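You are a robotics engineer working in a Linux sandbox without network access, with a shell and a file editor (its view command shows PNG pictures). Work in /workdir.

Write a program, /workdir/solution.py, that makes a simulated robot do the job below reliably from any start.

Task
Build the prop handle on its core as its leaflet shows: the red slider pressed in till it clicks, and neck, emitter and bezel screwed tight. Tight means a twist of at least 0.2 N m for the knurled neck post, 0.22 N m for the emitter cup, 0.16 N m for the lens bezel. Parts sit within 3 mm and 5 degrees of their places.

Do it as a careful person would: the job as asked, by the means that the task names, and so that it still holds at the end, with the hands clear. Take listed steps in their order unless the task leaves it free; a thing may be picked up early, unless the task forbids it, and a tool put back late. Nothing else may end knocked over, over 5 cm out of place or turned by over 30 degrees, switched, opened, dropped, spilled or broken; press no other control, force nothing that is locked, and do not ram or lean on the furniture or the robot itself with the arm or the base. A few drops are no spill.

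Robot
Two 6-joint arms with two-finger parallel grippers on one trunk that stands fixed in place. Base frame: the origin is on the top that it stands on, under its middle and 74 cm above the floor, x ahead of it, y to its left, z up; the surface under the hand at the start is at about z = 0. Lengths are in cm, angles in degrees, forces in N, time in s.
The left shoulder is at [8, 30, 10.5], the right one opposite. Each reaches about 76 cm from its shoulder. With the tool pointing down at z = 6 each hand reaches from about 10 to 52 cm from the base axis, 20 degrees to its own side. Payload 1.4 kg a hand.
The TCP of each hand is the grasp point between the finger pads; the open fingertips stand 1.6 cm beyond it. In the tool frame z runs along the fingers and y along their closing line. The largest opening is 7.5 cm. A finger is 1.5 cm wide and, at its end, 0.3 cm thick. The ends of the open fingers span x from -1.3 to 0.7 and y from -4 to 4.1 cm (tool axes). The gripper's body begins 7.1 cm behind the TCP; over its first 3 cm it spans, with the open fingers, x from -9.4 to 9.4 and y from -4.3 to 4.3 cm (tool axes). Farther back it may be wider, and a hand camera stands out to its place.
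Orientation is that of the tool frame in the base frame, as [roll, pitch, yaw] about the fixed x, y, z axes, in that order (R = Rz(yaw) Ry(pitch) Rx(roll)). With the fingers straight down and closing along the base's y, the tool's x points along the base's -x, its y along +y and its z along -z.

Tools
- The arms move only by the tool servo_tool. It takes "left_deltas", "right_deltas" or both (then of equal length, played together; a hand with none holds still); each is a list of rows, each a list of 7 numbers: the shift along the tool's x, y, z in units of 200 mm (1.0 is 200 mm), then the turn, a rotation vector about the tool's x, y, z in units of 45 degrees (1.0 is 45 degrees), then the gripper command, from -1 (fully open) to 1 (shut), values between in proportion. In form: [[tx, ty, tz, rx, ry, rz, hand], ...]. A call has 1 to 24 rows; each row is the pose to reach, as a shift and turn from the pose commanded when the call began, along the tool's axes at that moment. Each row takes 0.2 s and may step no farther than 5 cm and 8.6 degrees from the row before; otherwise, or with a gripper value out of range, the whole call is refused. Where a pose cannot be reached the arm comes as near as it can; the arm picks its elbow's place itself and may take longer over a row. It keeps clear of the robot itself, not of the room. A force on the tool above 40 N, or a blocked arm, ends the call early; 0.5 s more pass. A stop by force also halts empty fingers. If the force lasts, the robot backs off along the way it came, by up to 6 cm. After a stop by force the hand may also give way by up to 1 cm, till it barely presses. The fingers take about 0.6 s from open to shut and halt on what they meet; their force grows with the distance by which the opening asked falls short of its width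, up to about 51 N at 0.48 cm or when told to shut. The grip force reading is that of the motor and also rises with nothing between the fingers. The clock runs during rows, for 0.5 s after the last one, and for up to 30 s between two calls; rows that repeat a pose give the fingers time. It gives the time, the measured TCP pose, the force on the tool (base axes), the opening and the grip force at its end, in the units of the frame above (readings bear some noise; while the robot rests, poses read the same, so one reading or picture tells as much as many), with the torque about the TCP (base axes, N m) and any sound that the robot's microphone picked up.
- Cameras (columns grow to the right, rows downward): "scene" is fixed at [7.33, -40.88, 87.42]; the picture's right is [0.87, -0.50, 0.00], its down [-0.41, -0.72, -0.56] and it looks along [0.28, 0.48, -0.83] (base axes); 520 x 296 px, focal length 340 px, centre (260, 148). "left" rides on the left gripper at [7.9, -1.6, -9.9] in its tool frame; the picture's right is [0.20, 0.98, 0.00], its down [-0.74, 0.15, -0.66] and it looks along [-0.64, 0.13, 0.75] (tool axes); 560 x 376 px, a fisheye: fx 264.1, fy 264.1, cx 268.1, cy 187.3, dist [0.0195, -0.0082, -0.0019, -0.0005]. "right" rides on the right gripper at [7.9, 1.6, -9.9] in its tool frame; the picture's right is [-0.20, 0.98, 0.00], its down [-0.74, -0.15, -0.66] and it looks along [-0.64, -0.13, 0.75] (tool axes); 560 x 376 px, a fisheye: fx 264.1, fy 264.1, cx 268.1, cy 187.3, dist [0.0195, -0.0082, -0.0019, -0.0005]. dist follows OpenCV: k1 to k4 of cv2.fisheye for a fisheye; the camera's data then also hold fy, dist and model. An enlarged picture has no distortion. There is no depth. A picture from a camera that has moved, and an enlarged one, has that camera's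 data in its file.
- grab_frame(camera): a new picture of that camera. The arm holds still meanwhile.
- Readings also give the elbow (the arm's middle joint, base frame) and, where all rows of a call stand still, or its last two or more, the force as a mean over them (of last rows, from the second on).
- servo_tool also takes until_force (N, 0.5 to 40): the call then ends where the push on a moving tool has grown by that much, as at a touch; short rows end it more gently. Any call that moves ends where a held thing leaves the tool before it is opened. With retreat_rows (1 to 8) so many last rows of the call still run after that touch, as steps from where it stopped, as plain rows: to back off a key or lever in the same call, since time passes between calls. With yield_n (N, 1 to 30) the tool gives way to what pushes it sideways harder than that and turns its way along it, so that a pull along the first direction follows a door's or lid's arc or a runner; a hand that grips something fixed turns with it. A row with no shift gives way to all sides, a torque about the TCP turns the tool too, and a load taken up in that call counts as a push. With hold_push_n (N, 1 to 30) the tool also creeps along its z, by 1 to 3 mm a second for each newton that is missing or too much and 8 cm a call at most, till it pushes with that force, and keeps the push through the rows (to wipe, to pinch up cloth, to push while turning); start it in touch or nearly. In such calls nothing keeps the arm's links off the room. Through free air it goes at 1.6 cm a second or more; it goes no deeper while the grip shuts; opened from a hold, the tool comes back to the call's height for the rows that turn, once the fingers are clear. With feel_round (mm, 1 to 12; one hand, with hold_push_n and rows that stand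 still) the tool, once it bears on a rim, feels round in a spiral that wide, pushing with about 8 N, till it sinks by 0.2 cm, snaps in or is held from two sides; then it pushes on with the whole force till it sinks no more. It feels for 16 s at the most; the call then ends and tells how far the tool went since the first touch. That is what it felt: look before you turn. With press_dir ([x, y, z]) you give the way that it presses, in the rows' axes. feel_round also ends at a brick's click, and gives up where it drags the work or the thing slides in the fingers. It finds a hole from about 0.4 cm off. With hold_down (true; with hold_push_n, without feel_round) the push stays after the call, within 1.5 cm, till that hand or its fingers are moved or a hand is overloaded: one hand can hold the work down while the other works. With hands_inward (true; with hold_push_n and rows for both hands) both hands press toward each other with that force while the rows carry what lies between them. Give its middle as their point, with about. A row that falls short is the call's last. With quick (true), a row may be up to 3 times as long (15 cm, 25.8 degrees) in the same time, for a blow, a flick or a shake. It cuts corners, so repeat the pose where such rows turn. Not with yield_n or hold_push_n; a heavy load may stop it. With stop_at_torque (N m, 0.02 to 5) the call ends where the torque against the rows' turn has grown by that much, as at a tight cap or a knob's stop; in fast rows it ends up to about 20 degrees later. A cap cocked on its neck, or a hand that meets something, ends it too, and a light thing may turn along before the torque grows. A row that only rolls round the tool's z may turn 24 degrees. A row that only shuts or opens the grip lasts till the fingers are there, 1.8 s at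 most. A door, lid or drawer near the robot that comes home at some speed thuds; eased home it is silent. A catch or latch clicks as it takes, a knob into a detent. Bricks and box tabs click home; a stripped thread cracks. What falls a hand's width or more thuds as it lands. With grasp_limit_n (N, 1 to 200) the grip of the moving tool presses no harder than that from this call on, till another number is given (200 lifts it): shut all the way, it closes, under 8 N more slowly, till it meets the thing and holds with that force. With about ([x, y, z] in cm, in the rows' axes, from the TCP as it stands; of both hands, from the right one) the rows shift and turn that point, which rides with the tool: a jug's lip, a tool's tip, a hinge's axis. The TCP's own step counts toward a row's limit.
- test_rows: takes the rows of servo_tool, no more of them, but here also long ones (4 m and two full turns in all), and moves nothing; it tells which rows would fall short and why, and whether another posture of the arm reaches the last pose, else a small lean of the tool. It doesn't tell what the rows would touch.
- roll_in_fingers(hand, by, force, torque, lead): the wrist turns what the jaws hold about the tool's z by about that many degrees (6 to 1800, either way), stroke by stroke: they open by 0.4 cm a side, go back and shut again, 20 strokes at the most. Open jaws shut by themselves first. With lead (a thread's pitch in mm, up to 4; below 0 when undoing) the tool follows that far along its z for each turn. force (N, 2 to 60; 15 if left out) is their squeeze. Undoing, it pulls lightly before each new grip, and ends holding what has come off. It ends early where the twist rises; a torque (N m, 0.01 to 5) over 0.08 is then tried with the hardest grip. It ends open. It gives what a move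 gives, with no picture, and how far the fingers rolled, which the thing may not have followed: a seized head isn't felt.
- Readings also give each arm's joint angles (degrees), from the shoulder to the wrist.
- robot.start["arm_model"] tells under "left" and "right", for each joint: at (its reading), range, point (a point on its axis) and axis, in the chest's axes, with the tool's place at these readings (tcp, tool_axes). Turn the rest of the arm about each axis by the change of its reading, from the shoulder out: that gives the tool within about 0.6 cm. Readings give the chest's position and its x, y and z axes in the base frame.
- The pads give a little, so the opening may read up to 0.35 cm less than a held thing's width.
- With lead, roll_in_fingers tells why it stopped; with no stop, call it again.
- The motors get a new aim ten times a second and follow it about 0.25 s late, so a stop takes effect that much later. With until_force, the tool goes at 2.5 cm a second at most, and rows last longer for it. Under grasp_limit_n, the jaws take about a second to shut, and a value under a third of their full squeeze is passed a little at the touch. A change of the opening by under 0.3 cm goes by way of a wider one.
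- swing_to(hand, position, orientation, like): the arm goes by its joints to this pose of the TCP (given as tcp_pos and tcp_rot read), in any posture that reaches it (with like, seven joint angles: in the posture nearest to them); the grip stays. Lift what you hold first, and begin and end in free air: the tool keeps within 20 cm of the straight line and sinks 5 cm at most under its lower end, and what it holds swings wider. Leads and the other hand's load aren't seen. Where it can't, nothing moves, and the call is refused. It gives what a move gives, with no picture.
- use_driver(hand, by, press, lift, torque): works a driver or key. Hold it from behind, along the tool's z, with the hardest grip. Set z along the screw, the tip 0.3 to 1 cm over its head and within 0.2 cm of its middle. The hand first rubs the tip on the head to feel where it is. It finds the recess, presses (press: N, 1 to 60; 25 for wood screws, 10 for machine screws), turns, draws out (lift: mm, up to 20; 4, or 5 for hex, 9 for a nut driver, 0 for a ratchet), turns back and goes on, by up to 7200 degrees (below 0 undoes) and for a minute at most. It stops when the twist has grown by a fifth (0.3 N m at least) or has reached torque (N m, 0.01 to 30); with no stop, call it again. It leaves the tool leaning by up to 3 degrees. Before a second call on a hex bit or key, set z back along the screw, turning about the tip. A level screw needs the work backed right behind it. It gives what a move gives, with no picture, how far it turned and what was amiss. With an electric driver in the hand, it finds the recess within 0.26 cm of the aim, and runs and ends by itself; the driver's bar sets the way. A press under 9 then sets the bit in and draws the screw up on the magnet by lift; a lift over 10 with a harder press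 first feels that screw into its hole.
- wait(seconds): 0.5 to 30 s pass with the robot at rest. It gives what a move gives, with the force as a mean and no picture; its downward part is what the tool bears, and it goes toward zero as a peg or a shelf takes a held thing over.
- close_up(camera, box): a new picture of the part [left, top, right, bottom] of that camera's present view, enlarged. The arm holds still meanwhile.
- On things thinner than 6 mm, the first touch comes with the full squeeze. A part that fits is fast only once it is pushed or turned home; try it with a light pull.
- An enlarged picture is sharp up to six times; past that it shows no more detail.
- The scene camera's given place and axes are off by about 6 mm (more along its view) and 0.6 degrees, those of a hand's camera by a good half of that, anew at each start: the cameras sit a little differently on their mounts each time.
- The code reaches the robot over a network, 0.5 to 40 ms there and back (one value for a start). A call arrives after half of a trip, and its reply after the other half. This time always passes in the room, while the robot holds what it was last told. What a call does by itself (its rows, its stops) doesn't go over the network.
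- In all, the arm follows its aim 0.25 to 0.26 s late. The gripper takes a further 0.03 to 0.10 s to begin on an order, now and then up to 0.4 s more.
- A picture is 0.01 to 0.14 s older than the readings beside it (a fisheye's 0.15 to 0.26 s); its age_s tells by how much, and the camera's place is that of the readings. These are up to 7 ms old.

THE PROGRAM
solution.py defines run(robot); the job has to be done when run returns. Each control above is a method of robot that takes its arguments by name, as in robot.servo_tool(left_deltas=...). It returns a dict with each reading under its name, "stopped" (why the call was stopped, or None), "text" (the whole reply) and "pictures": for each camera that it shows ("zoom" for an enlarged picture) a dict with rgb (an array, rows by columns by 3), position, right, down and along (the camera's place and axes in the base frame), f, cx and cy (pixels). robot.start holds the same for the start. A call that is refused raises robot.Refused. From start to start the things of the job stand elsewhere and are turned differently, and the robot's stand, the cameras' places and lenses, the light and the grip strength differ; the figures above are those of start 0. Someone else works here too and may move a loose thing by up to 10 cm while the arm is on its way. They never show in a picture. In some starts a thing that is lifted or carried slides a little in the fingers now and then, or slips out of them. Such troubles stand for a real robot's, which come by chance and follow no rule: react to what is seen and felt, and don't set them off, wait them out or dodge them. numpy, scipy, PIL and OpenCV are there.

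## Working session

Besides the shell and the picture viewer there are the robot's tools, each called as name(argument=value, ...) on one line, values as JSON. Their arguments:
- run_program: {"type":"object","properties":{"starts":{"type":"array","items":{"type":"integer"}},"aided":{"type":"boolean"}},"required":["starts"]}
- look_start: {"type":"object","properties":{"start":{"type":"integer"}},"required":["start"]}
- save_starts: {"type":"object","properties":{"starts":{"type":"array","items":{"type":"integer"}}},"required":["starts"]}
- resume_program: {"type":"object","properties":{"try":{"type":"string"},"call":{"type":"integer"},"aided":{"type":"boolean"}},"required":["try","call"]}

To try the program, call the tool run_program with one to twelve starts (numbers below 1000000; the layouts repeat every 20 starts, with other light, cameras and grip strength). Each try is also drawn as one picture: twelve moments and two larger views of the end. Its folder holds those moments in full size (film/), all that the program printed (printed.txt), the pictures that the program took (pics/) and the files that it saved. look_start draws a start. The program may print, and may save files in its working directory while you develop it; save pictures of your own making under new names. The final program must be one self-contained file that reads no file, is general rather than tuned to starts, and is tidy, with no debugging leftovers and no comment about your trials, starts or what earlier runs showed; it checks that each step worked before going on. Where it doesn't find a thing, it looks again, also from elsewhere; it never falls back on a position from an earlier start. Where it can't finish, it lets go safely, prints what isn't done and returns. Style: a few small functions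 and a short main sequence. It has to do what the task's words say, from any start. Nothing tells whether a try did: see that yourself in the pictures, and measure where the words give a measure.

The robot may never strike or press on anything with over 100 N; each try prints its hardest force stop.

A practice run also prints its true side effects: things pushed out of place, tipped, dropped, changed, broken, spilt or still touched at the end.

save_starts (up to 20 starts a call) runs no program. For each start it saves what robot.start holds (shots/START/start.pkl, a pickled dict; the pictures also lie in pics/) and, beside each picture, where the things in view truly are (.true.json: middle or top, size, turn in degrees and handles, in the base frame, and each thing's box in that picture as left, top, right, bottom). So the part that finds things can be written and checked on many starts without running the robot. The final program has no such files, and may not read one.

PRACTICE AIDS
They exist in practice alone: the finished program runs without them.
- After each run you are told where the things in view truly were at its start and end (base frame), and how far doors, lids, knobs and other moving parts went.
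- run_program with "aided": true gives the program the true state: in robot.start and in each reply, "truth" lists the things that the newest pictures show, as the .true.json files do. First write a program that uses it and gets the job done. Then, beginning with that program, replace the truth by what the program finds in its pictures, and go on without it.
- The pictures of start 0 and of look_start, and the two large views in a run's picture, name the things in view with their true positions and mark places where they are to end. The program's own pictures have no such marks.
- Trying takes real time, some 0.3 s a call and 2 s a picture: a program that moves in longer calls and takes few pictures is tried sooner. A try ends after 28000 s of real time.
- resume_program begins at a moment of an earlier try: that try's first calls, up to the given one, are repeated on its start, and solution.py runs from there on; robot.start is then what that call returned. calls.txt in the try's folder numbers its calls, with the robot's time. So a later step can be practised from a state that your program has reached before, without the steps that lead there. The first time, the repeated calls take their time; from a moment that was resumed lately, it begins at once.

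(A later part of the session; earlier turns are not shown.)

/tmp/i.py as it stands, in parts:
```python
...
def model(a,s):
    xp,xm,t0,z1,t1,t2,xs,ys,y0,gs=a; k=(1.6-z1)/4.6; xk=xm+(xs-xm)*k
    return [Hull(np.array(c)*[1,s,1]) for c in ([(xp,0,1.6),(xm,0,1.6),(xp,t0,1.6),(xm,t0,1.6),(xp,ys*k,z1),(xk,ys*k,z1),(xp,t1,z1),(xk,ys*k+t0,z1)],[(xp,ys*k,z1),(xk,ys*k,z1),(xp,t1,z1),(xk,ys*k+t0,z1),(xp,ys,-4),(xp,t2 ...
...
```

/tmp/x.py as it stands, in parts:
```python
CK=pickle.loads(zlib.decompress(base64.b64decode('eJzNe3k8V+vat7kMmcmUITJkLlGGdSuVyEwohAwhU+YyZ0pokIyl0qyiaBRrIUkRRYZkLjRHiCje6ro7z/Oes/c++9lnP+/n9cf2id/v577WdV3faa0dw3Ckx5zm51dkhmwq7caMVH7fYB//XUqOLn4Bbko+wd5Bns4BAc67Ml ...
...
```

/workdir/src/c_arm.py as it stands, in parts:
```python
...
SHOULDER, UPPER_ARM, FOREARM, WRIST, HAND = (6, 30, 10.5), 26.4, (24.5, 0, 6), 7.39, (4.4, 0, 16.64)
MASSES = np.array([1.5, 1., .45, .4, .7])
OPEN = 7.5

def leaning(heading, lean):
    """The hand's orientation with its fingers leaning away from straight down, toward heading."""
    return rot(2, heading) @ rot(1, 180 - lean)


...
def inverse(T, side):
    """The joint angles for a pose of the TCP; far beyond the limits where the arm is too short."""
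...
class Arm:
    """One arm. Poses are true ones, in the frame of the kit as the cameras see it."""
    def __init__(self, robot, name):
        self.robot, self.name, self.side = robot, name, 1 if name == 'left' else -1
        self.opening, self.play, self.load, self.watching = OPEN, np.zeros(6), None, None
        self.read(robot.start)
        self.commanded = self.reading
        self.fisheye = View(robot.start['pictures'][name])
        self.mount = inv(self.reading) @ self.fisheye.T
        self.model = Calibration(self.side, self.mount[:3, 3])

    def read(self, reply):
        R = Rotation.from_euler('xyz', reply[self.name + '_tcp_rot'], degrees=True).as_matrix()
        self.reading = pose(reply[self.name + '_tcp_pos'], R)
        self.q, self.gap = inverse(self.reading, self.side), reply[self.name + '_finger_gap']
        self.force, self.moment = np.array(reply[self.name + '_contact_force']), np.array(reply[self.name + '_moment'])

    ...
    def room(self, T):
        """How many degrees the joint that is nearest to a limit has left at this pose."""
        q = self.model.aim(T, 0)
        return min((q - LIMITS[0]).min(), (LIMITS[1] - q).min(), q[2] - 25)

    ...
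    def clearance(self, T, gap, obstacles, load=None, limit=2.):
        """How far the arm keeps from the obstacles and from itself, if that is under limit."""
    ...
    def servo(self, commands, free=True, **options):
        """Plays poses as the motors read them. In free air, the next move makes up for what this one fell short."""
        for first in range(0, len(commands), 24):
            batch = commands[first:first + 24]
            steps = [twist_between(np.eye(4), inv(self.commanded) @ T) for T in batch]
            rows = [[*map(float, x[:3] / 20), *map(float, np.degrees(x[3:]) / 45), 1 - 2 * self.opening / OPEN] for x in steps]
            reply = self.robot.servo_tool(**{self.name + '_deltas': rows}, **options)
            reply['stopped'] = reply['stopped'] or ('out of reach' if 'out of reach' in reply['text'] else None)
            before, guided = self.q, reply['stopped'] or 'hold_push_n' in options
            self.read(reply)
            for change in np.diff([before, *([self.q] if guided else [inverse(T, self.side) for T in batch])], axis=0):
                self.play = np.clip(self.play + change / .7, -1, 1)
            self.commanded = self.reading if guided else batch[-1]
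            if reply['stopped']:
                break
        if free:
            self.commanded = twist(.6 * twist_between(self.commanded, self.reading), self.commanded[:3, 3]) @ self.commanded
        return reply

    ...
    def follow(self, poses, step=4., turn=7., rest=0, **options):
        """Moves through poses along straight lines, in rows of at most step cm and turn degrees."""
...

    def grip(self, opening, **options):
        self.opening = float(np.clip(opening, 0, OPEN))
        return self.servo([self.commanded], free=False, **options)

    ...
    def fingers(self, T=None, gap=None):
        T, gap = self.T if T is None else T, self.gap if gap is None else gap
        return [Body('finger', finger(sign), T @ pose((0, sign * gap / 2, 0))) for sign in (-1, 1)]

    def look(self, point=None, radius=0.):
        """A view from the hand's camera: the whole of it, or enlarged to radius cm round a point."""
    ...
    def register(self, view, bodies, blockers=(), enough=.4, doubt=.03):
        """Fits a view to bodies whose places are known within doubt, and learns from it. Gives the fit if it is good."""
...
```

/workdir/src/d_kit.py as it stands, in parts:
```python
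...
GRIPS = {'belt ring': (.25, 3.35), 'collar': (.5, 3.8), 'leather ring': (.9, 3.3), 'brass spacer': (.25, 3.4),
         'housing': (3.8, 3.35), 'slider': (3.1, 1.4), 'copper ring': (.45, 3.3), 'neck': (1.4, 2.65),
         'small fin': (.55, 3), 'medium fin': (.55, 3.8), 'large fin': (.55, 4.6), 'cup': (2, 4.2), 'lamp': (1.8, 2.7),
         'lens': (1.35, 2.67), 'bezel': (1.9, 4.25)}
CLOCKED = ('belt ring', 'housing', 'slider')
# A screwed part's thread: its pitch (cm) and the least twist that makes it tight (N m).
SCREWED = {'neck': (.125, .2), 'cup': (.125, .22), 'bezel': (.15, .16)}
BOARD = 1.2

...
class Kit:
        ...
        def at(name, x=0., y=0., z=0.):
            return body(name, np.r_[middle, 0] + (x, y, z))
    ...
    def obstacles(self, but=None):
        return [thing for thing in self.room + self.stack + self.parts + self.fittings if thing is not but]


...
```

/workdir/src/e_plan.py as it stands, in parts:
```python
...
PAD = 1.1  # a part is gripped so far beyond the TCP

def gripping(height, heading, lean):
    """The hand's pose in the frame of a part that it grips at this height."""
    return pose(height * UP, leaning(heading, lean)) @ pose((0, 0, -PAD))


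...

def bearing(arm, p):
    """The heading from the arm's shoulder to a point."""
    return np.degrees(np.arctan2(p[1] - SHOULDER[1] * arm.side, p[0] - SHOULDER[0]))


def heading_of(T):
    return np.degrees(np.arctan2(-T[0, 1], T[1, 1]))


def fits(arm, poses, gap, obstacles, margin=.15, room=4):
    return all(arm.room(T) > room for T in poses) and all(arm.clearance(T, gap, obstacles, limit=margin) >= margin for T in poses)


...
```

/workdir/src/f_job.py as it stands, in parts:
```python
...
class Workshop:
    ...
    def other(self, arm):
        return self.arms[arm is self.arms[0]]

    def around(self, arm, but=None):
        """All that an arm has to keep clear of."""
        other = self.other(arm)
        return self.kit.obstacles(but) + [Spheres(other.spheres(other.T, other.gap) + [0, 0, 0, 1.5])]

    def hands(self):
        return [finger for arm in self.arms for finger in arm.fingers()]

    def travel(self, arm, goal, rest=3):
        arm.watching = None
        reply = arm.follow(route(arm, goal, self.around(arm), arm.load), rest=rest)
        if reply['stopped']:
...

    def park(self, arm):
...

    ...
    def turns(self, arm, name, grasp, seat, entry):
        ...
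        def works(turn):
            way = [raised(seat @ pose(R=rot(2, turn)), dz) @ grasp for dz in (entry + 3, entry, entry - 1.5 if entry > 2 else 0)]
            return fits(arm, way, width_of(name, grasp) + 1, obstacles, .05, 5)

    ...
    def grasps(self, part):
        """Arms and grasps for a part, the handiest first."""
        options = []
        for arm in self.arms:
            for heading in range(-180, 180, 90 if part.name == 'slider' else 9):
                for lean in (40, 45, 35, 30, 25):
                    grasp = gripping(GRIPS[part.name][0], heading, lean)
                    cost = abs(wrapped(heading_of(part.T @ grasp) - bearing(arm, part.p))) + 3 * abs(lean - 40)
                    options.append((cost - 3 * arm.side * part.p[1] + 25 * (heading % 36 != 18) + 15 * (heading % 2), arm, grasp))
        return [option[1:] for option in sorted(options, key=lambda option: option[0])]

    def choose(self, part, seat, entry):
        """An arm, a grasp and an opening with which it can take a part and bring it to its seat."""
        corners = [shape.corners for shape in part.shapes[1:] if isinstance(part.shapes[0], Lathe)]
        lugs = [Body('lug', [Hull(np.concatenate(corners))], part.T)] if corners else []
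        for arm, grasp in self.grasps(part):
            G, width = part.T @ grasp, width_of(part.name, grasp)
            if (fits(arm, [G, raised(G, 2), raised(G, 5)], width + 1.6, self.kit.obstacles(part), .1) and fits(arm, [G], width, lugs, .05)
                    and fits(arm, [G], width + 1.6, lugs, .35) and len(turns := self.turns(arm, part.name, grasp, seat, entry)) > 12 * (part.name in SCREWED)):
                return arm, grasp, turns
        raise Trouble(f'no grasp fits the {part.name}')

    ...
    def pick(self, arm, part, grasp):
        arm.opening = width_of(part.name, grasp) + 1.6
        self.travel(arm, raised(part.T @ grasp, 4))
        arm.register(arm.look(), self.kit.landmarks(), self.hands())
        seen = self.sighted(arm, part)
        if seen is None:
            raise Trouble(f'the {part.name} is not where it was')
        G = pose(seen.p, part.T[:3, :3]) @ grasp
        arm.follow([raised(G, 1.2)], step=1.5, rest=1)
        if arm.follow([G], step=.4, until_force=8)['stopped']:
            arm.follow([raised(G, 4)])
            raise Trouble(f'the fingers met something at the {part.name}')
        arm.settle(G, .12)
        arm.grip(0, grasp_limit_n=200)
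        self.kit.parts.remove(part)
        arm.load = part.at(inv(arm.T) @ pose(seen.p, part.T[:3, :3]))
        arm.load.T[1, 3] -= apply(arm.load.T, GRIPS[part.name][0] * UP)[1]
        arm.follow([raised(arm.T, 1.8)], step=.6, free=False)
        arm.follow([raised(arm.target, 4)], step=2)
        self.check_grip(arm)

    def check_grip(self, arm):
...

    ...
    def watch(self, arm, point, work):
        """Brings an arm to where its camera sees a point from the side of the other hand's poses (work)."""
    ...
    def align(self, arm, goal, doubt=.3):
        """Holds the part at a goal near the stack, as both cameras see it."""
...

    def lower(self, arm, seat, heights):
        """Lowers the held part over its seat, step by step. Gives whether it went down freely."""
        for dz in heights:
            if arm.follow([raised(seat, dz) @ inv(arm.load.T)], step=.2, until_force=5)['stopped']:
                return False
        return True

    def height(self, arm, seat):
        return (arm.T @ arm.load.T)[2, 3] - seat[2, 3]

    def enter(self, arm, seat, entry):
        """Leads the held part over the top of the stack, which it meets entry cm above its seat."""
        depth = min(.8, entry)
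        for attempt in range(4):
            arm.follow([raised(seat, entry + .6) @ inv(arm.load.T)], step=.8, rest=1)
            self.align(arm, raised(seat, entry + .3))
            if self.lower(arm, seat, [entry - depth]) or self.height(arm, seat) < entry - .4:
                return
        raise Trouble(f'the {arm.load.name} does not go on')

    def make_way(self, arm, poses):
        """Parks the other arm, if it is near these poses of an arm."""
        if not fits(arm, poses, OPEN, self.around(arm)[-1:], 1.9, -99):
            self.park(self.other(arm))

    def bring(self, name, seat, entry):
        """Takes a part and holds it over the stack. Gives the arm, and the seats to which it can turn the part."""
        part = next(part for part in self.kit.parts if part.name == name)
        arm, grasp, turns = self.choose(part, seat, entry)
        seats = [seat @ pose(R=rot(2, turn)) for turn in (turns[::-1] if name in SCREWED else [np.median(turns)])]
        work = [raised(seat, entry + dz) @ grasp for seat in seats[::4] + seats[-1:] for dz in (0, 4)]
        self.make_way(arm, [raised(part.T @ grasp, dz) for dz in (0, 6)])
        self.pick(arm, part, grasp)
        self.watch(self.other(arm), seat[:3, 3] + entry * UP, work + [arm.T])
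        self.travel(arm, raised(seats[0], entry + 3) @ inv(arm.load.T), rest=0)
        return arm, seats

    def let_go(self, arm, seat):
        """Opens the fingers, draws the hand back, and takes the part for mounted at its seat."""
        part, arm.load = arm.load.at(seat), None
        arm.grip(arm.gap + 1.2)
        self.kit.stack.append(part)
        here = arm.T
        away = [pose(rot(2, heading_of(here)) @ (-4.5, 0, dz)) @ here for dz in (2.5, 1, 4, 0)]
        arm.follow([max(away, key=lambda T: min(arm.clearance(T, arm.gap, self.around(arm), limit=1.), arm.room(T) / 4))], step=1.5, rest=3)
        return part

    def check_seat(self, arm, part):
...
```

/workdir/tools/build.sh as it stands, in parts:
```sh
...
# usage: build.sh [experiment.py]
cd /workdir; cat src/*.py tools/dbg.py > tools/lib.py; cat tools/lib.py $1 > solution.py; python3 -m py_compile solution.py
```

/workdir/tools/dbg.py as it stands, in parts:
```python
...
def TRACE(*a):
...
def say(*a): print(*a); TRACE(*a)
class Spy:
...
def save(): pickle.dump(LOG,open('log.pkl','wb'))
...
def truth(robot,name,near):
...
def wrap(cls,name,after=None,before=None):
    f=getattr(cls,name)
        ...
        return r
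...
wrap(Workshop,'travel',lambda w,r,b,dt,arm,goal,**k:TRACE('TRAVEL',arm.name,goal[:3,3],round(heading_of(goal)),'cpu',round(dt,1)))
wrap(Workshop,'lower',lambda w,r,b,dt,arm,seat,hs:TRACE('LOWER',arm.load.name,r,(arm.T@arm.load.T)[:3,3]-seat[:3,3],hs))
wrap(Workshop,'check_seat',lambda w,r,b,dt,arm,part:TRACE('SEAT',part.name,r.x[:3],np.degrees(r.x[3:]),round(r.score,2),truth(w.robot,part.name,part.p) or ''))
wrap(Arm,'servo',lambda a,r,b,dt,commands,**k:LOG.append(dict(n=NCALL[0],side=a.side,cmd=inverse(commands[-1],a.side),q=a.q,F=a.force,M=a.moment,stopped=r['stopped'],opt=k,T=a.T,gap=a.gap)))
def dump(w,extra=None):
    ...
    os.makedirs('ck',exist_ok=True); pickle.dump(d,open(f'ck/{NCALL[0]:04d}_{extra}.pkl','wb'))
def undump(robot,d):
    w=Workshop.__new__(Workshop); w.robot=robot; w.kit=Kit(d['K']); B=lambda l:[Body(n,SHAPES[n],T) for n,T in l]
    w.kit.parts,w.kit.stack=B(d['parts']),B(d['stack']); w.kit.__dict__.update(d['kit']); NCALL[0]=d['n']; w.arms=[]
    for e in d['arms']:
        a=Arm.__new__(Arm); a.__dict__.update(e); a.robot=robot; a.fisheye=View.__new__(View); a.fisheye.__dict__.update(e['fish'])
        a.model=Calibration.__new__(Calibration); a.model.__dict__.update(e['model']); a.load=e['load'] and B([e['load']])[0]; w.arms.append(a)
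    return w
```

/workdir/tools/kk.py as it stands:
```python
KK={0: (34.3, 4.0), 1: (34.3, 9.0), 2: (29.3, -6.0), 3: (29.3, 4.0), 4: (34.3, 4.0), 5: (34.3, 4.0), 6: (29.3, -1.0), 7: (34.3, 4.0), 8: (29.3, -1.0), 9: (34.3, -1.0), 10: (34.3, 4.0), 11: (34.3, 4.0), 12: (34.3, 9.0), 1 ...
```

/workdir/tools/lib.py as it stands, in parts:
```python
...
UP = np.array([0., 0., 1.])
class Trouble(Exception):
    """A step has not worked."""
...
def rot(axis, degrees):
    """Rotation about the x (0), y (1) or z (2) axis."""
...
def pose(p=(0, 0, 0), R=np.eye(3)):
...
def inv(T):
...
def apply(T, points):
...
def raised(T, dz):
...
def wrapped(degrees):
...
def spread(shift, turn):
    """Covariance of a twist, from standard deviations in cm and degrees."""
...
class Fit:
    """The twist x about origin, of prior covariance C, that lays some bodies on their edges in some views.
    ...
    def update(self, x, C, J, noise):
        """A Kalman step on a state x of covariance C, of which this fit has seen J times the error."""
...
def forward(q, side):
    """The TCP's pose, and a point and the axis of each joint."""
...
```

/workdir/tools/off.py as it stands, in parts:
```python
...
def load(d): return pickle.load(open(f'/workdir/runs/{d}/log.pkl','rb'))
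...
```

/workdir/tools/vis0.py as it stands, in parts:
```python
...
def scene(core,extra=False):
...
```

```bash
cd /workdir; export OMP_NUM_THREADS=1 OPENBLAS_NUM_THREADS=1; ls shots/0 shots/0/pics; python3 - <<'E'
import json,glob,sys
sys.path.insert(0,'tools')
from kk import KK
import numpy as np
for s in range(20):
    seen={}
    for f in glob.glob(f'shots/{s}/**/*.true.json',recursive=True):
        d=json.load(open(f)); d=d['things'] if isinstance(d,dict) and 'things' in d else d
        for t in d:
            for k in('lamp','lens','bezel'):
                if k in t['name']: seen[k]=t
    print(s,KK[s],' | '.join(f"{k} {t['centre']} t{t['tilt']}" for k,t in sorted(seen.items())))
print(seen)
E
python3 - <<'E'
import cv2,numpy as np,glob
ims=[cv2.imread(glob.glob(f'/workdir/shots/{s}/pics/*scene.png')[0]) for s in range(20)]
M=np.vstack([np.hstack(ims[i*4:i*4+4]) for i in range(5)]); cv2.imwrite('/workdir/v/a.png',M)
E
```

```text
shots/0:
pics
start.pkl

shots/0/pics:
000_left.json
000_left.png
000_left.true.json
000_right.json
000_right.png
000_right.true.json
000_scene.json
000_scene.png
000_scene.true.json
0 (34.3, 4.0) lamp [51.5, -21.6, 2.4] t0 | lens [46.7, 0.0, 2.2] t0
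1 (34.3, 9.0) lamp [47.7, -19.0, 2.4] t0 | lens [16.5, 9.0, 1.0] t0
2 (29.3, -6.0) lamp [12.3, -0.2, 1.2] t0 | lens [18.6, -8.5, 2.2] t0
3 (29.3, 4.0) lamp [14.0, -13.7, 1.2] t0 | lens [36.4, 5.7, 2.2] t0
4 (34.3, 4.0) lamp [40.9, -29.2, 2.4] t0 | lens [39.8, 0.7, 2.2] t0
5 (34.3, 4.0) lamp [35.0, -28.9, 2.4] t0 | lens [18.4, -19.1, 1.0] t0
6 (29.3, -1.0) lamp [11.5, -18.0, 1.2] t0 | lens [12.2, -0.7, 1.0] t0
7 (34.3, 4.0) lamp [23.5, 2.5, 2.4] t0 | lens [42.7, -32.9, 2.2] t0
8 (29.3, -1.0) lamp [39.3, -34.9, 2.4] t0 | lens [41.5, -7.3, 2.2] t0
9 (34.3, -1.0) lamp [34.3, -46.6, 1.3] t90 | lens [24.6, -36.7, 2.2] t0
10 (34.3, 4.0) lamp [29.9, -13.4, 2.4] t0 | lens [33.4, -26.8, 2.2] t0
11 (34.3, 4.0) lamp [28.8, -37.7, 2.4] t0 | lens [21.3, -13.7, 2.2] t0
12 (34.3, 9.0) lamp [23.4, 13.4, 2.4] t0 | lens [21.4, -0.7, 2.2] t0
13 (34.3, 14.0) lamp [47.4, -7.1, 2.4] t0 | lens [17.7, 9.6, 1.0] t0
14 (34.3, 4.0) lamp [40.7, 6.4, 2.4] t0 | lens [43.3, -32.7, 2.2] t0
15 (34.3, 4.0) lamp [21.7, -16.4, 2.4] t0 | lens [32.2, -28.0, 2.2] t0
16 (34.3, -1.0) lamp [24.9, 4.1, 2.4] t0 | lens [33.4, -41.7, 2.2] t0
17 (34.3, 4.0) lamp [28.3, 3.2, 2.4] t0 | lens [49.6, -7.1, 2.2] t0
18 (34.3, 9.0) lamp [19.2, 10.0, 1.2] t0 | lens [46.5, 3.1, 2.2] t0
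19 (34.3, -1.0) lamp [48.1, -25.2, 2.4] t0 | lens [44.7, -34.8, 2.2] t0
{'lamp': {'name': 'lamp module', 'centre': [48.1, -25.2, 2.4], 'size': [2.7, 2.7, 2.3], 'yaw': -55.0, 'tilt': 0, 'foot_top_z': [1.2, 3.5]}, 'lens': {'name': 'green lens', 'centre': [44.7, -34.8, 2.2], 'size': [2.7, 2.7, 2.0], 'yaw': 42.0, 'tilt': 0, 'foot_top_z': [1.2, 3.3]}}
```

View /workdir/v/a.png

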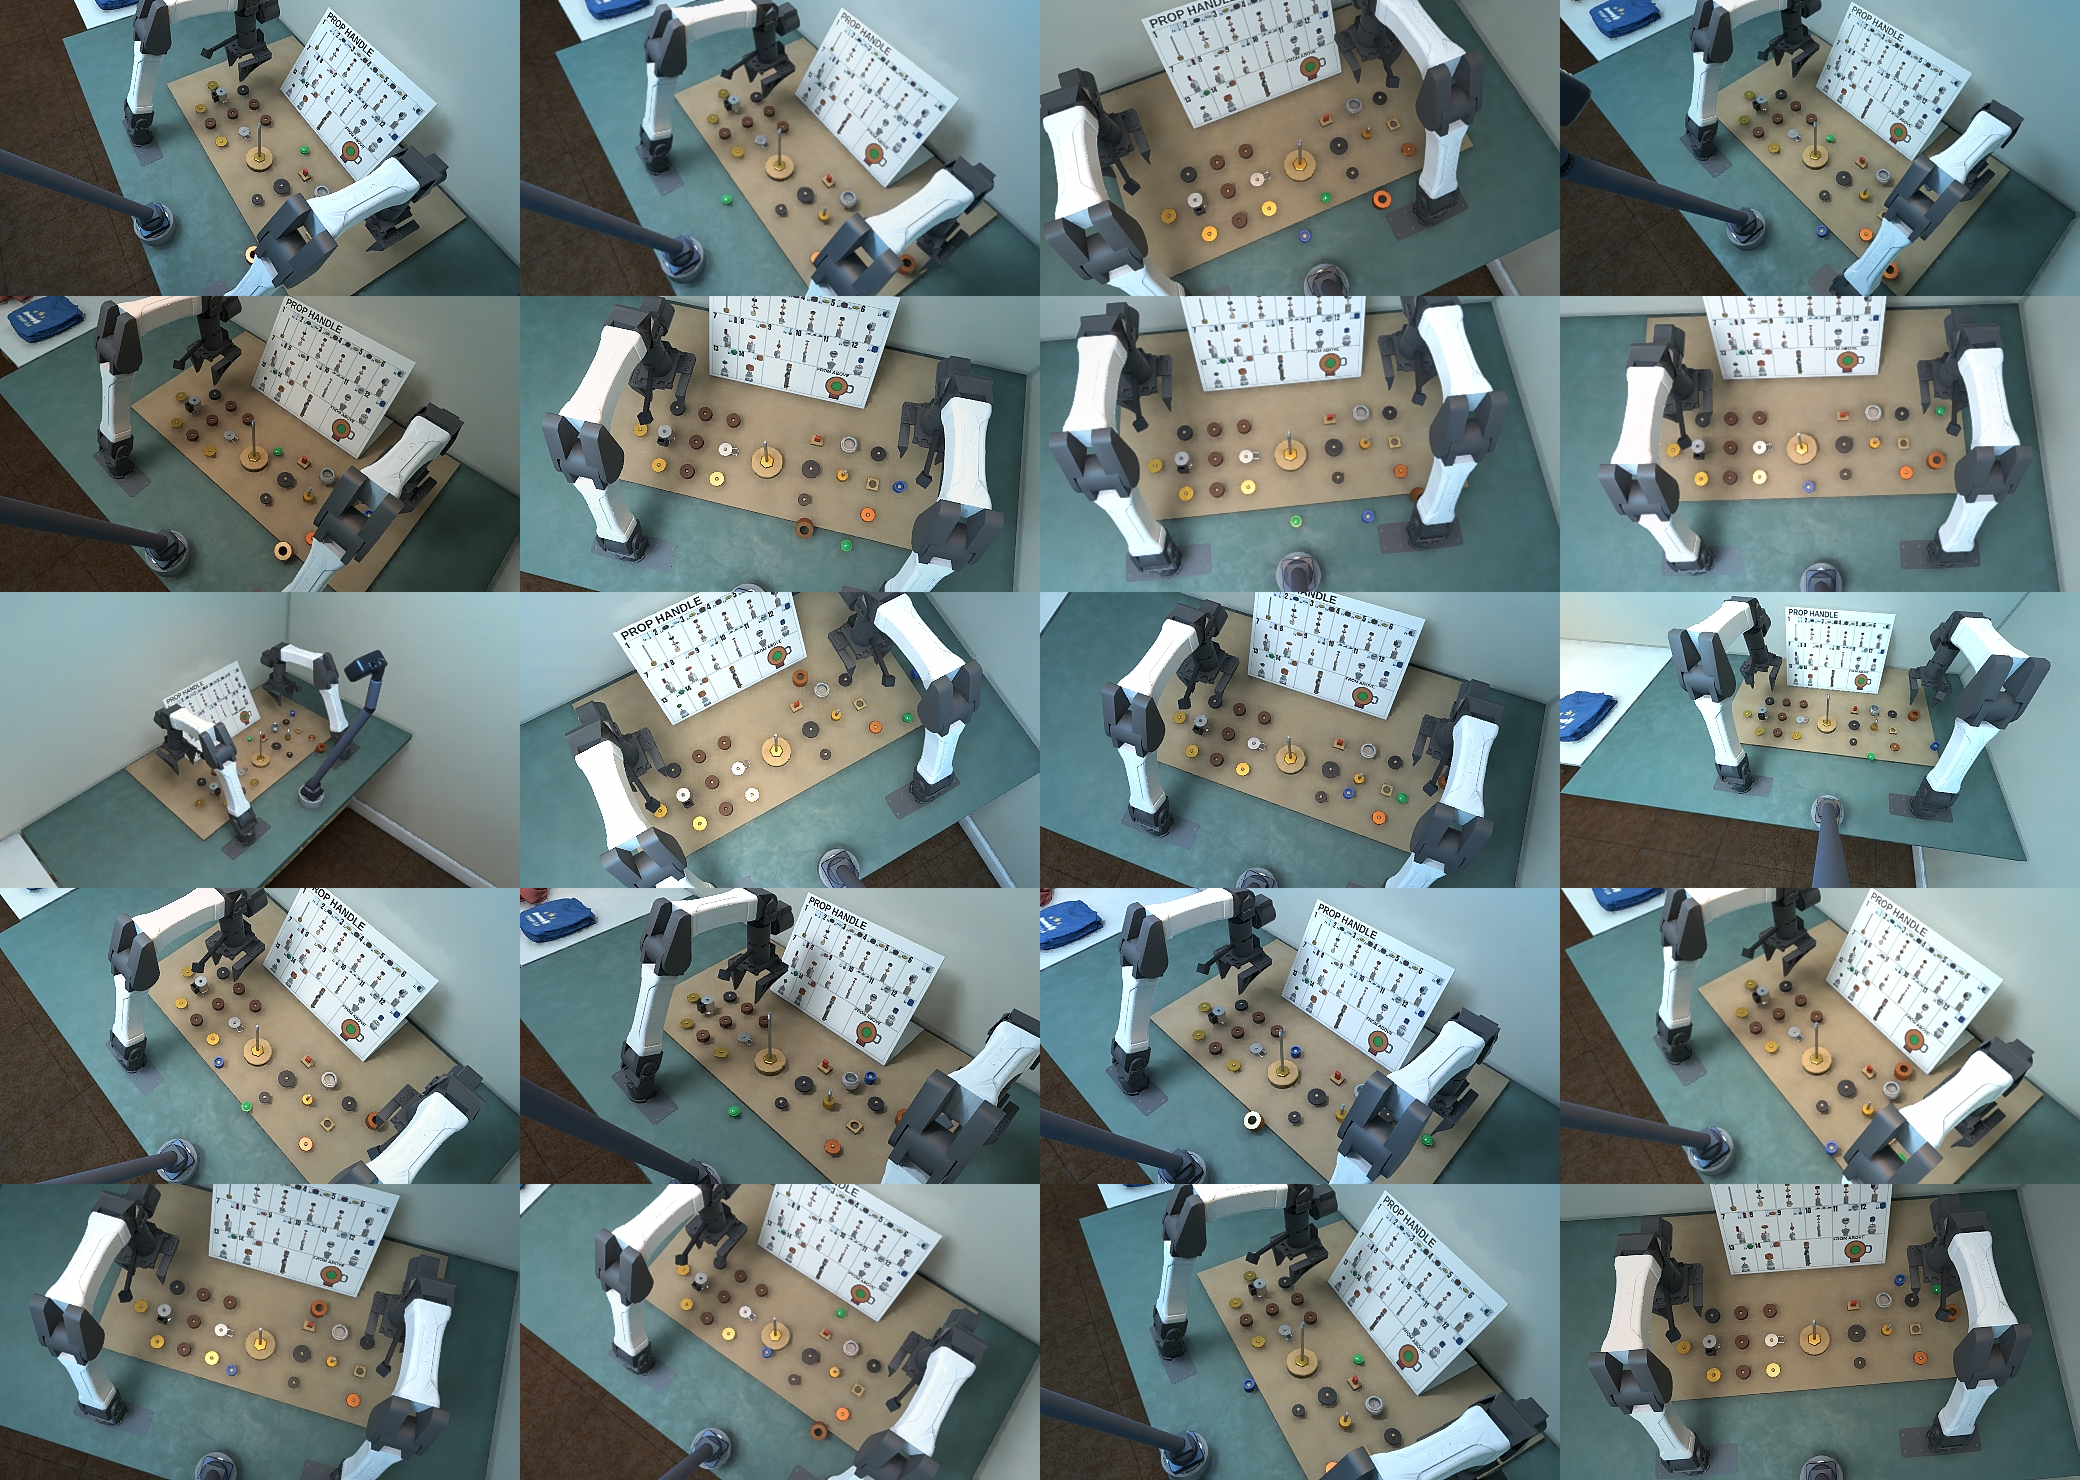

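```bash
cd /workdir; export OMP_NUM_THREADS=1 OPENBLAS_NUM_THREADS=1; cat > /tmp/kp.py <<'E'
import sys; sys.path.insert(0,'tools')
from off import *
for run in ('021_start0','021_start2'):
    L=load(run); X=[];Y=[]
    for e in L:
        if e['stopped']: continue
        T,pts,ax=forward(e['q'],e['side'])
        tau=np.array([a@(np.cross((T[:3,3]-p)/100,e['F'])+e['M']) for p,a in zip(pts,ax)])
        X.append(tau); Y.append(e['q']-e['cmd'])
    X=np.array(X);Y=np.array(Y); ok=np.abs(Y).max(1)<4
    for j in range(6):
        x,y=X[ok,j],Y[ok,j]; b=np.polyfit(y,x,1); c=np.polyfit(x,y,1)
        print(run,j+1,'Kp Nm/rad %.1f .. %.1f'%(b[0]*57.3,57.3/c[0]),'corr %.2f'%np.corrcoef(x,y)[0,1],'tau sd %.2f dq sd %.2f'%(x.std(),y.std()))
E
python3 /tmp/kp.py; grep "MEASURE\|LOWER\|SEAT" runs/021_start0/trace.txt | cut -c1-200
```

```text
021_start0 1 Kp Nm/rad 11.1 .. 1118.9 corr 0.10 tau sd 0.25 dq sd 0.13
021_start0 2 Kp Nm/rad 17.3 .. 483.7 corr 0.19 tau sd 0.42 dq sd 0.26
021_start0 3 Kp Nm/rad -5.5 .. -894.4 corr -0.08 tau sd 0.50 dq sd 0.41
021_start0 4 Kp Nm/rad -5.8 .. -309.2 corr -0.14 tau sd 0.34 dq sd 0.45
021_start0 5 Kp Nm/rad 4.0 .. 42.2 corr 0.31 tau sd 0.11 dq sd 0.47
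021_start0 6 Kp Nm/rad 8.4 .. 10.4 corr 0.90 tau sd 0.12 dq sd 0.71
021_start2 1 Kp Nm/rad 0.1 .. 44874.9 corr 0.00 tau sd 0.19 dq sd 0.17
021_start2 2 Kp Nm/rad 17.2 .. 447.2 corr 0.20 tau sd 0.30 dq sd 0.19
021_start2 3 Kp Nm/rad 7.0 .. 1498.1 corr 0.07 tau sd 0.43 dq sd 0.24
021_start2 4 Kp Nm/rad -11.2 .. -180.2 corr -0.25 tau sd 0.25 dq sd 0.32
021_start2 5 Kp Nm/rad 2.0 .. 198.6 corr 0.10 tau sd 0.10 dq sd 0.29
021_start2 6 Kp Nm/rad 6.6 .. 12.2 corr 0.73 tau sd 0.08 dq sd 0.48
[51] MEASURE neck seen 2 change [-0.13  0.04  0.01] [ 0.11  0.29 -0.66] at [-0.11  0.02 19.55] tilt 0.8 
[54] LOWER neck True [-0.02  0.07  0.76] [0.75]
[56] LOWER neck False [-0.12  0.11  0.58] [0]
[211] MEASURE small fin seen 2 change [-0.06  0.05  0.19] [-0.08 -1.12 -0.23] at [-0.04  0.02 24.37] tilt 0.9 ([33.4, 4.0, 24.8], -94.0, 2)
[216] MEASURE small fin seen 2 change [-0.02 -0.02  0.04] [-0.06 -0.14 -0.01] at [ 0.01  0.   24.1 ] tilt 0.1 ([33.5, 4.0, 24.6], -94.0, 1)
[218] LOWER small fin True [-0.06  0.02  3.09] [np.float64(3.2)]
[222] SEAT small fin [ 0.05  0.03 -0.02] [-0.03  0.07  0.  ] 0.65 ([33.5, 4.0, 20.2], -94.0, 0)
[238] MEASURE medium fin seen 2 change [-0.04 -0.06  0.19] [-0.44  0.3  -0.1 ] at [-0.11 -0.2  24.34] tilt 1.1 ([33.4, 3.8, 24.8], -59.0, 1)
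[244] MEASURE medium fin seen 2 change [-0.02  0.02 -0.01] [-0.07  0.05 -0.06] at [ 0.03  0.01 24.01] tilt 0.1 ([33.5, 4.0, 24.5], -59.0, 1)
[246] LOWER medium fin True [0.04 0.07 2.14] [np.float64(2.2)]
[250] SEAT medium fin [ 0.01  0.01 -0.05] [ 0.06  0.03 -0.  ] 0.63 ([33.5, 4.0, 21.2], -60.0, 0)
[266] MEASURE large fin seen 2 change [0.14 0.17 0.08] [-0.29  0.11 -0.15] at [ 0.11  0.06 24.17] tilt 0.5 ([33.6, 4.0, 24.6], -95.0, 0)
[271] MEASURE large fin seen 2 change [ 0.01 -0.02  0.  ] [ 0.02 -0.   -0.02] at [ 0.    0.01 24.01] tilt 0.2 ([33.5, 4.0, 24.5], -95.0, 0)
[276] LOWER large fin True [ 0.01 -0.03  1.13] [np.float64(1.2)]
[280] SEAT large fin [ 0.03  0.06 -0.03] [0.06 0.06 0.  ] 0.61 ([33.5, 4.0, 22.2], -95.0, 0)
[296] MEASURE cup seen 2 change [-0.04  0.09  0.03] [-1.21  0.04 -0.04] at [-0.09  0.03 24.17] tilt 1.7 
[300] LOWER cup True [-0.02 -0.08  0.5 ] [np.float64(0.5)]
[302] LOWER cup False [-0.05  0.08  0.48] [0]
```

```bash
cd /workdir; python3 - <<'E'
p='src/c_arm.py'; s=open(p).read()
s=s.replace("MASSES = np.array([1.5, 1., .45, .4, .7])\n","MASSES, STIFFNESS = np.array([1.5, 1., .45, .4, .7]), np.radians([80, 80, 80, 20, 10, 10])  # kg; N m a degree\n")
s=s.replace("""        self.opening, self.play, self.load, self.watching = OPEN, np.zeros(6), None, None
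""","""        self.opening, self.play, self.load, self.watching, self.heard = OPEN, np.zeros(6), None, None, ''
""")
s=s.replace("""            before, guided = self.q, reply['stopped'] or 'hold_push_n' in options
            self.read(reply)
            for change in np.diff([before, *([self.q] if guided else [inverse(T, self.side) for T in batch])], axis=0):
                self.play = np.clip(self.play + change / .7, -1, 1)
            self.commanded = self.reading if guided else batch[-1]
""","""            before = self.q
            self.read(reply)
            self.heard += reply['text'].partition('heard:')[2].partition('\\n')[0]
            for change in np.diff([before, *([self.q] if reply['stopped'] else [inverse(T, self.side) for T in batch])], axis=0):
                self.play = np.clip(self.play + change / .7, -1, 1)
            self.commanded = self.reading if reply['stopped'] else batch[-1]
""")
s=s.replace("""    def grip(self, opening, **options):""","""    def press(self, T, force):
        \"\"\"Presses straight down at a pose: the command lies as far off as the soft joints give way.\"\"\"
        q = self.model.aim(T, self.play)
        _, points, axes = forward(q, self.side)
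        torques = (np.cross(T[:3, 3] - points, -force * UP) * axes).sum(1) / 100
        self.servo([forward(q + torques * (1 / STIFFNESS + self.model.x[6:12]), self.side)[0]] * 3, free=False)

    def grip(self, opening, **options):""")
open(p,'w').write(s)

p='src/d_kit.py'; s=open(p).read()
s=s.replace("CLOCKED = ('belt ring', 'housing', 'slider')\n","""# Gripped across, along their x, two parts have another middle and width.
ACROSS = {'housing': (-.73, 4.78), 'slider': (0, .58)}
CLOCKED = ('belt ring', 'housing', 'slider')
""")
open(p,'w').write(s)

p='src/e_plan.py'; s=open(p).read()
a=s.index("def gripping("); b=s.index("def bearing(")
s=s[:a]+'''def gripping(name, heading, lean):
    """The hand's pose in the frame of a part that it grips."""
    middle = ACROSS[name][0] if name in ACROSS and heading % 180 == 90 else 0
    return pose((middle, 0, GRIPS[name][0]), leaning(heading, lean)) @ pose((0, 0, -PAD))


def is_across(name, grasp):
    return name in ACROSS and abs(grasp[0, 1]) > .95


def width_of(name, grasp):
    """How wide a part is between the fingers."""
    return (ACROSS if is_across(name, grasp) else GRIPS)[name][1]


'''+s[b:]
open(p,'w').write(s)

p='src/f_job.py'; s=open(p).read()
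s=s.replace("grasp = gripping(GRIPS[part.name][0], heading, lean)","grasp = gripping(part.name, heading, lean)")
s=s.replace("""            if (fits(arm, [G, raised(G, 2), raised(G, 5)], width + 1.6, self.kit.obstacles(part), .1) and fits(arm, [G], width, lugs, .05)
                    and fits(arm, [G], width + 1.6, lugs, .35) and len(turns := self.turns(arm, part.name, grasp, seat, entry)) > 12 * (part.name in SCREWED)):
                return arm, grasp, turns""","""            if not is_across(part.name, grasp) and not (fits(arm, [G], width, lugs, .05) and fits(arm, [G], width + 1.6, lugs, .35)):
                continue
            if fits(arm, [G, raised(G, 2), raised(G, 5)], width + 1.6, self.kit.obstacles(part), .1):
                turns = self.turns(arm, part.name, grasp, seat, entry)
                if len(turns) > 12 * (part.name in SCREWED):
                    return arm, grasp, turns""")
s=s.replace("""        arm.load = part.at(inv(arm.T) @ pose(seen.p, part.T[:3, :3]))
        arm.load.T[1, 3] -= apply(arm.load.T, GRIPS[part.name][0] * UP)[1]
""","""        arm.load = part.at(inv(arm.T) @ pose(seen.p, part.T[:3, :3]))
        arm.load.T[1, 3] -= apply(arm.load.T @ grasp, PAD * UP)[1]
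""")
a=s.index("    def lower(")
s=s[:a]+'''    def height(self, arm, seat):
        return (arm.T @ arm.load.T)[2, 3] - seat[2, 3]

    def lead_down(self, arm, seat, entry, depth, slack=.15):
        """Lowers the held part from entry to depth cm over its seat. Where it meets something, it is aligned anew."""
        for attempt in range(7):
            arm.follow([raised(seat, entry + .6) @ inv(arm.load.T)], step=.8, rest=1)
            aim = pose(rot(2, 90 * attempt) @ (.12 * (attempt > 1), 0, 0)) @ seat
            self.align(arm, raised(aim, entry + .3))
            for dz, step in ((max(entry - 1.6, depth), .2), (depth, .5)):
                if arm.follow([raised(aim, dz) @ inv(arm.load.T)], step=step, until_force=5 + attempt, free=False)['stopped'] or dz == depth:
                    break
            self.check_grip(arm)
            if self.height(arm, seat) < depth + slack:
                return
            entry = min(entry, self.height(arm, seat))
        raise Trouble(f'the {arm.load.name} does not go on')

    def make_way(self, arm, poses):
        """Parks the other arm, if it is near these poses of an arm."""
        if not fits(arm, poses, OPEN, self.around(arm)[-1:], 1., -99):
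            self.park(self.other(arm))

    def bring(self, name, seat, entry):
        """Takes a part and holds it over the stack. Gives the arm, and the seats to which it can turn the part."""
        part = next(part for part in self.kit.parts if part.name == name)
        arm, grasp, turns = self.choose(part, seat, entry)
        seats = [seat @ pose(R=rot(2, turn)) for turn in turns[::-1]]
        work = [raised(seats[len(seats) // 2], dz) @ grasp for dz in (entry, entry + 4, max(entry - 9, 0))]
        self.make_way(arm, work + [raised(part.T @ grasp, dz) for dz in (0, 6)])
        self.pick(arm, part, grasp)
        self.travel(arm, raised(seats[len(seats) // 2], entry + 3) @ inv(arm.load.T), rest=0)
        self.watch(self.other(arm), seat[:3, 3] + entry * UP, work)
        return arm, seats

    def let_go(self, arm, seat):
        """Opens the fingers, draws the hand back, and takes the part for mounted at its seat."""
        part, arm.load = arm.load.at(seat), None
        arm.grip(arm.gap + 1.2)
        self.kit.stack.append(part)
        here = arm.T
        away = [pose(rot(2, heading_of(here)) @ (-4.5, 0, dz)) @ here for dz in (2.5, 1, 4, 0)]
        arm.follow([max(away, key=lambda T: min(arm.clearance(T, arm.gap, self.around(arm), limit=1.), arm.room(T) / 4))], step=1.5, rest=3)
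        return part

    def check_seat(self, arm, part):
        """Makes sure that a part sits on the stack as it should. Gives by how much it is turned."""
        middle, rest = apply(part.T, part.height / 2 * UP), [other for other in self.kit.stack if other is not part]
        for eye in (arm, self.other(arm)):
            view = eye.look(middle, 4.5)
            eye.register(view, rest, self.hands() + [part], enough=.3, doubt=.1)
            fit = Fit([view], [part], middle, spread([.06, .06, .15], [.5, .5, 10 if part.name in CLOCKED else .1]), self.hands() + rest)
            if fit.score > .35 and abs(fit.x[2]) < .22:
                return np.degrees(fit.x[5])
        raise Trouble(f'the {part.name} does not sit on the stack')

    def slip_on(self, name, seat, entry):
        """Mounts a part that only has to be lowered on to the stack, as far as the hand can go."""
        arm, seats = self.bring(name, seat, entry)
        seat, lowest = seats[len(seats) // 2], entry
        while lowest > .05 and fits(arm, [raised(seat, max(lowest - .2, .05)) @ inv(arm.load.T)], arm.gap + .3, self.around(arm), .1):
            lowest = max(lowest - .2, .05)
        self.lead_down(arm, seat, entry, lowest, .3)
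        part = self.let_go(arm, seat)
        part.T = part.T @ pose(R=rot(2, self.check_seat(arm, part)))

    def press_in(self, name, seat, entry):
        """Leads a part into its slot and presses it till it clicks."""
        arm, (seat,) = self.bring(name, seat, entry)
        arm.heard = ''
        self.lead_down(arm, seat, entry, .1, .9)
        for force in range(3, 31, 3):
            if 'click' in arm.heard:
                break
            arm.press(raised(seat, .1) @ inv(arm.load.T), force)
        arm.press(seat @ inv(arm.load.T), 0)
        self.check_seat(arm, self.let_go(arm, seat))
        if 'click' not in arm.heard:
            raise Trouble(f'the {name} has not clicked')

    def screw_on(self, name, seat, entry):
        """Screws a part on, stroke by stroke, till it is tight."""
        arm, seats = self.bring(name, seat, entry)
        self.lead_down(arm, seats[len(seats) // 2], entry, THREAD - .1, .3)
        (pitch, tight), grasp, height = SCREWED[name], inv(arm.load.T), self.height(arm, seat)
        self.make_way(arm, [T @ grasp for T in seats[::3]])
        arm.follow([raised(T, height) @ grasp for T in seats[len(seats) // 2::-1]], turn=8, free=False)
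        seats, opening, drag = seats[:(len(seats) - 1) // 6 * 6 + 1], arm.gap + 1, []
        for stroke in range(50):
            heights = height - .1 - pitch * np.arange(len(seats)) / 60
            if arm.follow([raised(T, dz) @ grasp for T, dz in zip(seats, heights)][1:], turn=8, free=False, stop_at_torque=tight)['stopped']:
                if self.tighten(arm, seats, grasp, opening, np.median(drag or 0) + 1.6 * tight):
                    return self.check_seat(arm, self.let_go(arm, seat))
            drag.append(arm.moment[2])
            height = max(heights[-1] + .1, 0)
            self.regrip(arm, [raised(T, height) @ grasp for T in seats], opening)
        raise Trouble(f'the {name} does not get tight')

    def regrip(self, arm, stroke, opening):
        """Opens the fingers, goes back to the beginning of a stroke and grips again."""
        arm.grip(opening)
        arm.follow([T for T in stroke[:0:-1] if wrapped(heading_of(T) - heading_of(arm.T)) > 3] + stroke[:1], turn=8, rest=1)
        arm.grip(0)
        self.check_grip(arm)

    def tighten(self, arm, seats, grasp, opening, torque):
        """Turns on in small steps till the twist, read at rest, has come to torque."""
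        self.regrip(arm, [T @ grasp for T in seats], opening)
        twists = [0.]
        for turn in range(4, 6 * len(seats) - 6, 4):
            arm.follow([seats[0] @ pose(R=rot(2, -turn)) @ grasp], free=False, rest=3)
            twists.append(arm.moment[2])
            if np.mean(twists[-2:]) > torque:
                break
        arm.follow([arm.T], free=False)
        return np.mean(twists[-2:]) > torque
'''
s=s.replace("raised(seats[len(seats) // 2], entry + 3) @ inv","raised(seats[len(seats) // 2], entry + 3) @ inv")
open(p,'w').write(s)
p='src/d_kit.py'; s=open(p).read()
s=s.replace("BOARD = 1.2","BOARD, THREAD = 1.2, .5")
open(p,'w').write(s)

p='tools/dbg.py'; s=open(p).read()
a=s.index("wrap(Workshop,'lower'"); b=s.index("wrap(Arm,'servo'")
s=s[:a]+"""wrap(Workshop,'lead_down',lambda w,r,b,dt,arm,seat,*a:TRACE('DOWN',arm.load.name,(arm.T@arm.load.T)[:3,3]-seat[:3,3],a))
wrap(Workshop,'check_seat',lambda w,r,b,dt,arm,part:TRACE('SEAT',part.name,round(r,1),truth(w.robot,part.name,part.p) or ''))
"""+s[b:]
s=s.replace("""def undump(robot,d):
""","""def undump(robot,ds):
    d=min(ds,key=lambda d:sum(np.linalg.norm(e['reading'][:3,3]-robot.start[e['name']+'_tcp_pos']) for e in d['arms']))
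""")
s=s.replace("a=Arm.__new__(Arm); a.__dict__.update(e);","a=Arm.__new__(Arm); a.heard=''; a.__dict__.update(e);")
open(p,'w').write(s)
E
cat > tools/resume.sh <<'E'
#!/bin/bash
# usage: resume.sh experiment.py checkpoint.pkl ... : embeds the checkpoints as CK
cd /workdir; e=$1; shift
python3 - "$@" > /tmp/ck.py <<'P'
import sys,base64,zlib
print("CK=[pickle.loads(zlib.decompress(base64.b64decode(b))) for b in %r]"%[base64.b64encode(zlib.compress(open(f,'rb').read())).decode() for f in sys.argv[1:]])
P
cat /tmp/ck.py $e > /tmp/x.py; tools/build.sh /tmp/x.py; echo "$@"
E
cat > exp/e8.py <<'E'
def things(w,eye,point,keys,r=7):
    eye.look(point,r); ts=w.robot.truth; ts=ts['things'] if isinstance(ts,dict) and 'things' in ts else ts
    TRACE('TRUTH',[(t['name'],t['centre'],t['yaw'],t['tilt']) for t in ts if any(k in t['name'] for k in keys)])
def run(robot):
    robot=Spy(robot); w=undump(robot,CK); core=w.kit.stack[0]; z=3.6
    for b in w.kit.stack[1:]: b.T[2,3]=z; z+=b.height
    for a in w.arms: a.watching=None
    wrap(Arm,'press',lambda a,r,b,dt,T,f:(TRACE('PRESS',f,(a.T@a.load.T)[:3,3]-(T@a.load.T)[:3,3],a.force,a.heard),things(w,w.other(a),core.p+16*UP,('slider','housing'))))
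    wrap(Workshop,'regrip',lambda w,r,b,dt,a,*k:things(w,w.other(a),core.p+12*UP,('belt','housing','copper','large'),12) if NCALL[0]%5==0 else 0)
    try:
        housing=w.kit.stack[-1]; arm=w.arms[0]; housing.T=housing.T@pose(R=rot(2,w.check_seat(arm,housing)))
        TAG[0]='slider'
        try: w.press_in('slider',housing.T@pose((-2.45,0,2.2)),2.)
        except Trouble as e:
            say('TROUBLE',e)
            if any(a.load for a in w.arms): raise
        save(); dump(w,'slider'); TAG[0]='copper'; w.slip_on('copper ring',raised(core.T,17.2),1.85); dump(w,'copper')
        TAG[0]='neck'; w.screw_on('neck',raised(core.T,17.9),1.15); dump(w,'neck')
        things(w,w.arms[0],core.p+12*UP,('belt','housing','copper','slider'),12)
    except Trouble as e: say('TROUBLE',e)
    save()
E
ls runs/019_start*/ck/*_10.pkl; tools/resume.sh exp/e8.py runs/019_start13/ck/*_10.pkl runs/019_start2/ck/*_10.pkl;  export OMP_NUM_THREADS=1 OPENBLAS_NUM_THREADS=1; python3 tools/plan.py | sed 's/.*\(hous\)/\1/'
```

```text
runs/019_start0/ck/0302_10.pkl
runs/019_start13/ck/0340_10.pkl
runs/019_start2/ck/0306_10.pkl
runs/019_start13/ck/0340_10.pkl runs/019_start2/ck/0306_10.pkl
hous l -18/40>-18[1]; slid r 90/40>90[1]; copp r 54/40>18[6]; neck r 18/40>39[13]; smal r 54/40>51[11]; medi r 18/40>51[11]; larg r 54/40>51[11]; cup r 18/45>51[13]
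hous l -18/40>-18[1]; slid r 90/40>90[1]; copp r 18/40>22[4]; neck l -54/40>-28[16]; smal r 54/40>55[3]; medi r 18/40>55[3]; larg r 54/40>55[3]; cup l -54/40>-37[13]
hous l -18/40>-18[1]; slid r -0/40>-0[1]; copp r -90/35>17[9]; neck r -18/40>35[15]; smal r 90/40>47[15]; medi r -18/40>47[15]; larg r 18/40>47[15]; cup r 18/40>47[13]
hous l -72/40>-72[1]; slid r 90/40>90[1]; copp r -18/35>24[6]; neck l -54/40>-34[14]; smal r 54/40>57[13]; medi r 18/40>57[13]; larg r 54/40>57[13]; cup r 18/45>57[15]
hous l -90/40>-90[1]; slid r -0/40>-0[1]; copp r 90/35>19[8]; neck r 18/40>37[14]; smal r 18/40>52[15]; medi r 18/40>52[15]; larg r 54/40>52[15]; cup r 18/40>52[13]
hous l -18/40>-18[1]; slid r -0/40>-0[1]; copp r -18/40>11[7]; neck r 18/40>38[14]; smal r 54/40>47[13]; medi r 18/40>47[13]; larg r 18/40>47[13]; cup r 18/45>47[15]
hous l 18/40>18[1]; slid l -0/40>-0[1]; copp r 54/45>25[2]; neck l -54/40>-27[18]; smal l -54/40>-30[15]; medi l -54/40>-30[15]; larg l -54/40>-30[15]; cup l -54/40>-30[13]
```

```bash
cd /workdir; sed -i 's/abs(grasp\[0, 1\]) > .95/abs(grasp[0, 1]) > .995/' src/e_plan.py; sed -i 's/entry - 1.5 if entry > 2 else 0)/max(entry - 1.5, 0))/; s/if len(turns) > 12 \* (part.name in SCREWED):/if len(turns) > (12 if part.name in SCREWED else 0 if part.name in CLOCKED else 4):/' src/f_job.py; tools/resume.sh exp/e8.py runs/019_start13/ck/*_10.pkl runs/019_start2/ck/*_10.pkl;  export OMP_NUM_THREADS=1 OPENBLAS_NUM_THREADS=1; python3 tools/plan.py | sed 's/.*\(hous\)/\1/'
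```

```text
runs/019_start13/ck/0340_10.pkl runs/019_start2/ck/0306_10.pkl
hous l -18/40>-18[1]; slid r 90/40>90[1]; copp r 54/40>21[7]; neck r 18/40>39[13]; smal r 54/40>51[11]; medi r 18/40>51[11]; larg r 54/40>51[11]; cup r 18/45>51[13]
hous l -18/40>-18[1]; slid r 90/40>90[1]; copp r 18/40>25[5]; neck l -54/40>-28[16]; smal r 54/45>55[11]; medi r 18/45>55[11]; larg l -54/40>-37[15]; cup l -54/40>-37[13]
hous l -18/40>-18[1]; slid r -0/40>-0[1]; copp r -90/35>17[9]; neck r -18/40>35[15]; smal r 90/40>47[15]; medi r -18/40>47[15]; larg r 18/40>47[15]; cup r 18/40>47[13]
hous l -90/35>-90[1]; slid r 90/40>90[1]; copp r -18/35>24[6]; neck l -54/40>-34[14]; smal r 54/40>57[13]; medi r 18/40>57[13]; larg r 54/40>57[13]; cup r 18/45>57[15]
hous l -90/40>-90[1]; slid r -0/40>-0[1]; copp r 90/35>19[8]; neck r 18/40>37[14]; smal r 18/40>52[15]; medi r 18/40>52[15]; larg r 54/40>52[15]; cup r 18/40>52[13]
hous l -18/40>-18[1]; slid r -0/40>-0[1]; copp r -18/40>14[8]; neck r 18/40>38[14]; smal r 54/40>47[13]; medi r 18/40>47[13]; larg r 18/40>47[13]; cup r 18/45>47[15]
hous l 18/40>18[1]; slid l -0/40>-0[1]; copp l -54/40>-6[11]; neck l -54/40>-27[18]; smal l -54/40>-30[15]; medi l -54/40>-30[15]; larg l -54/40>-30[15]; cup l -54/40>-30[13]
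```

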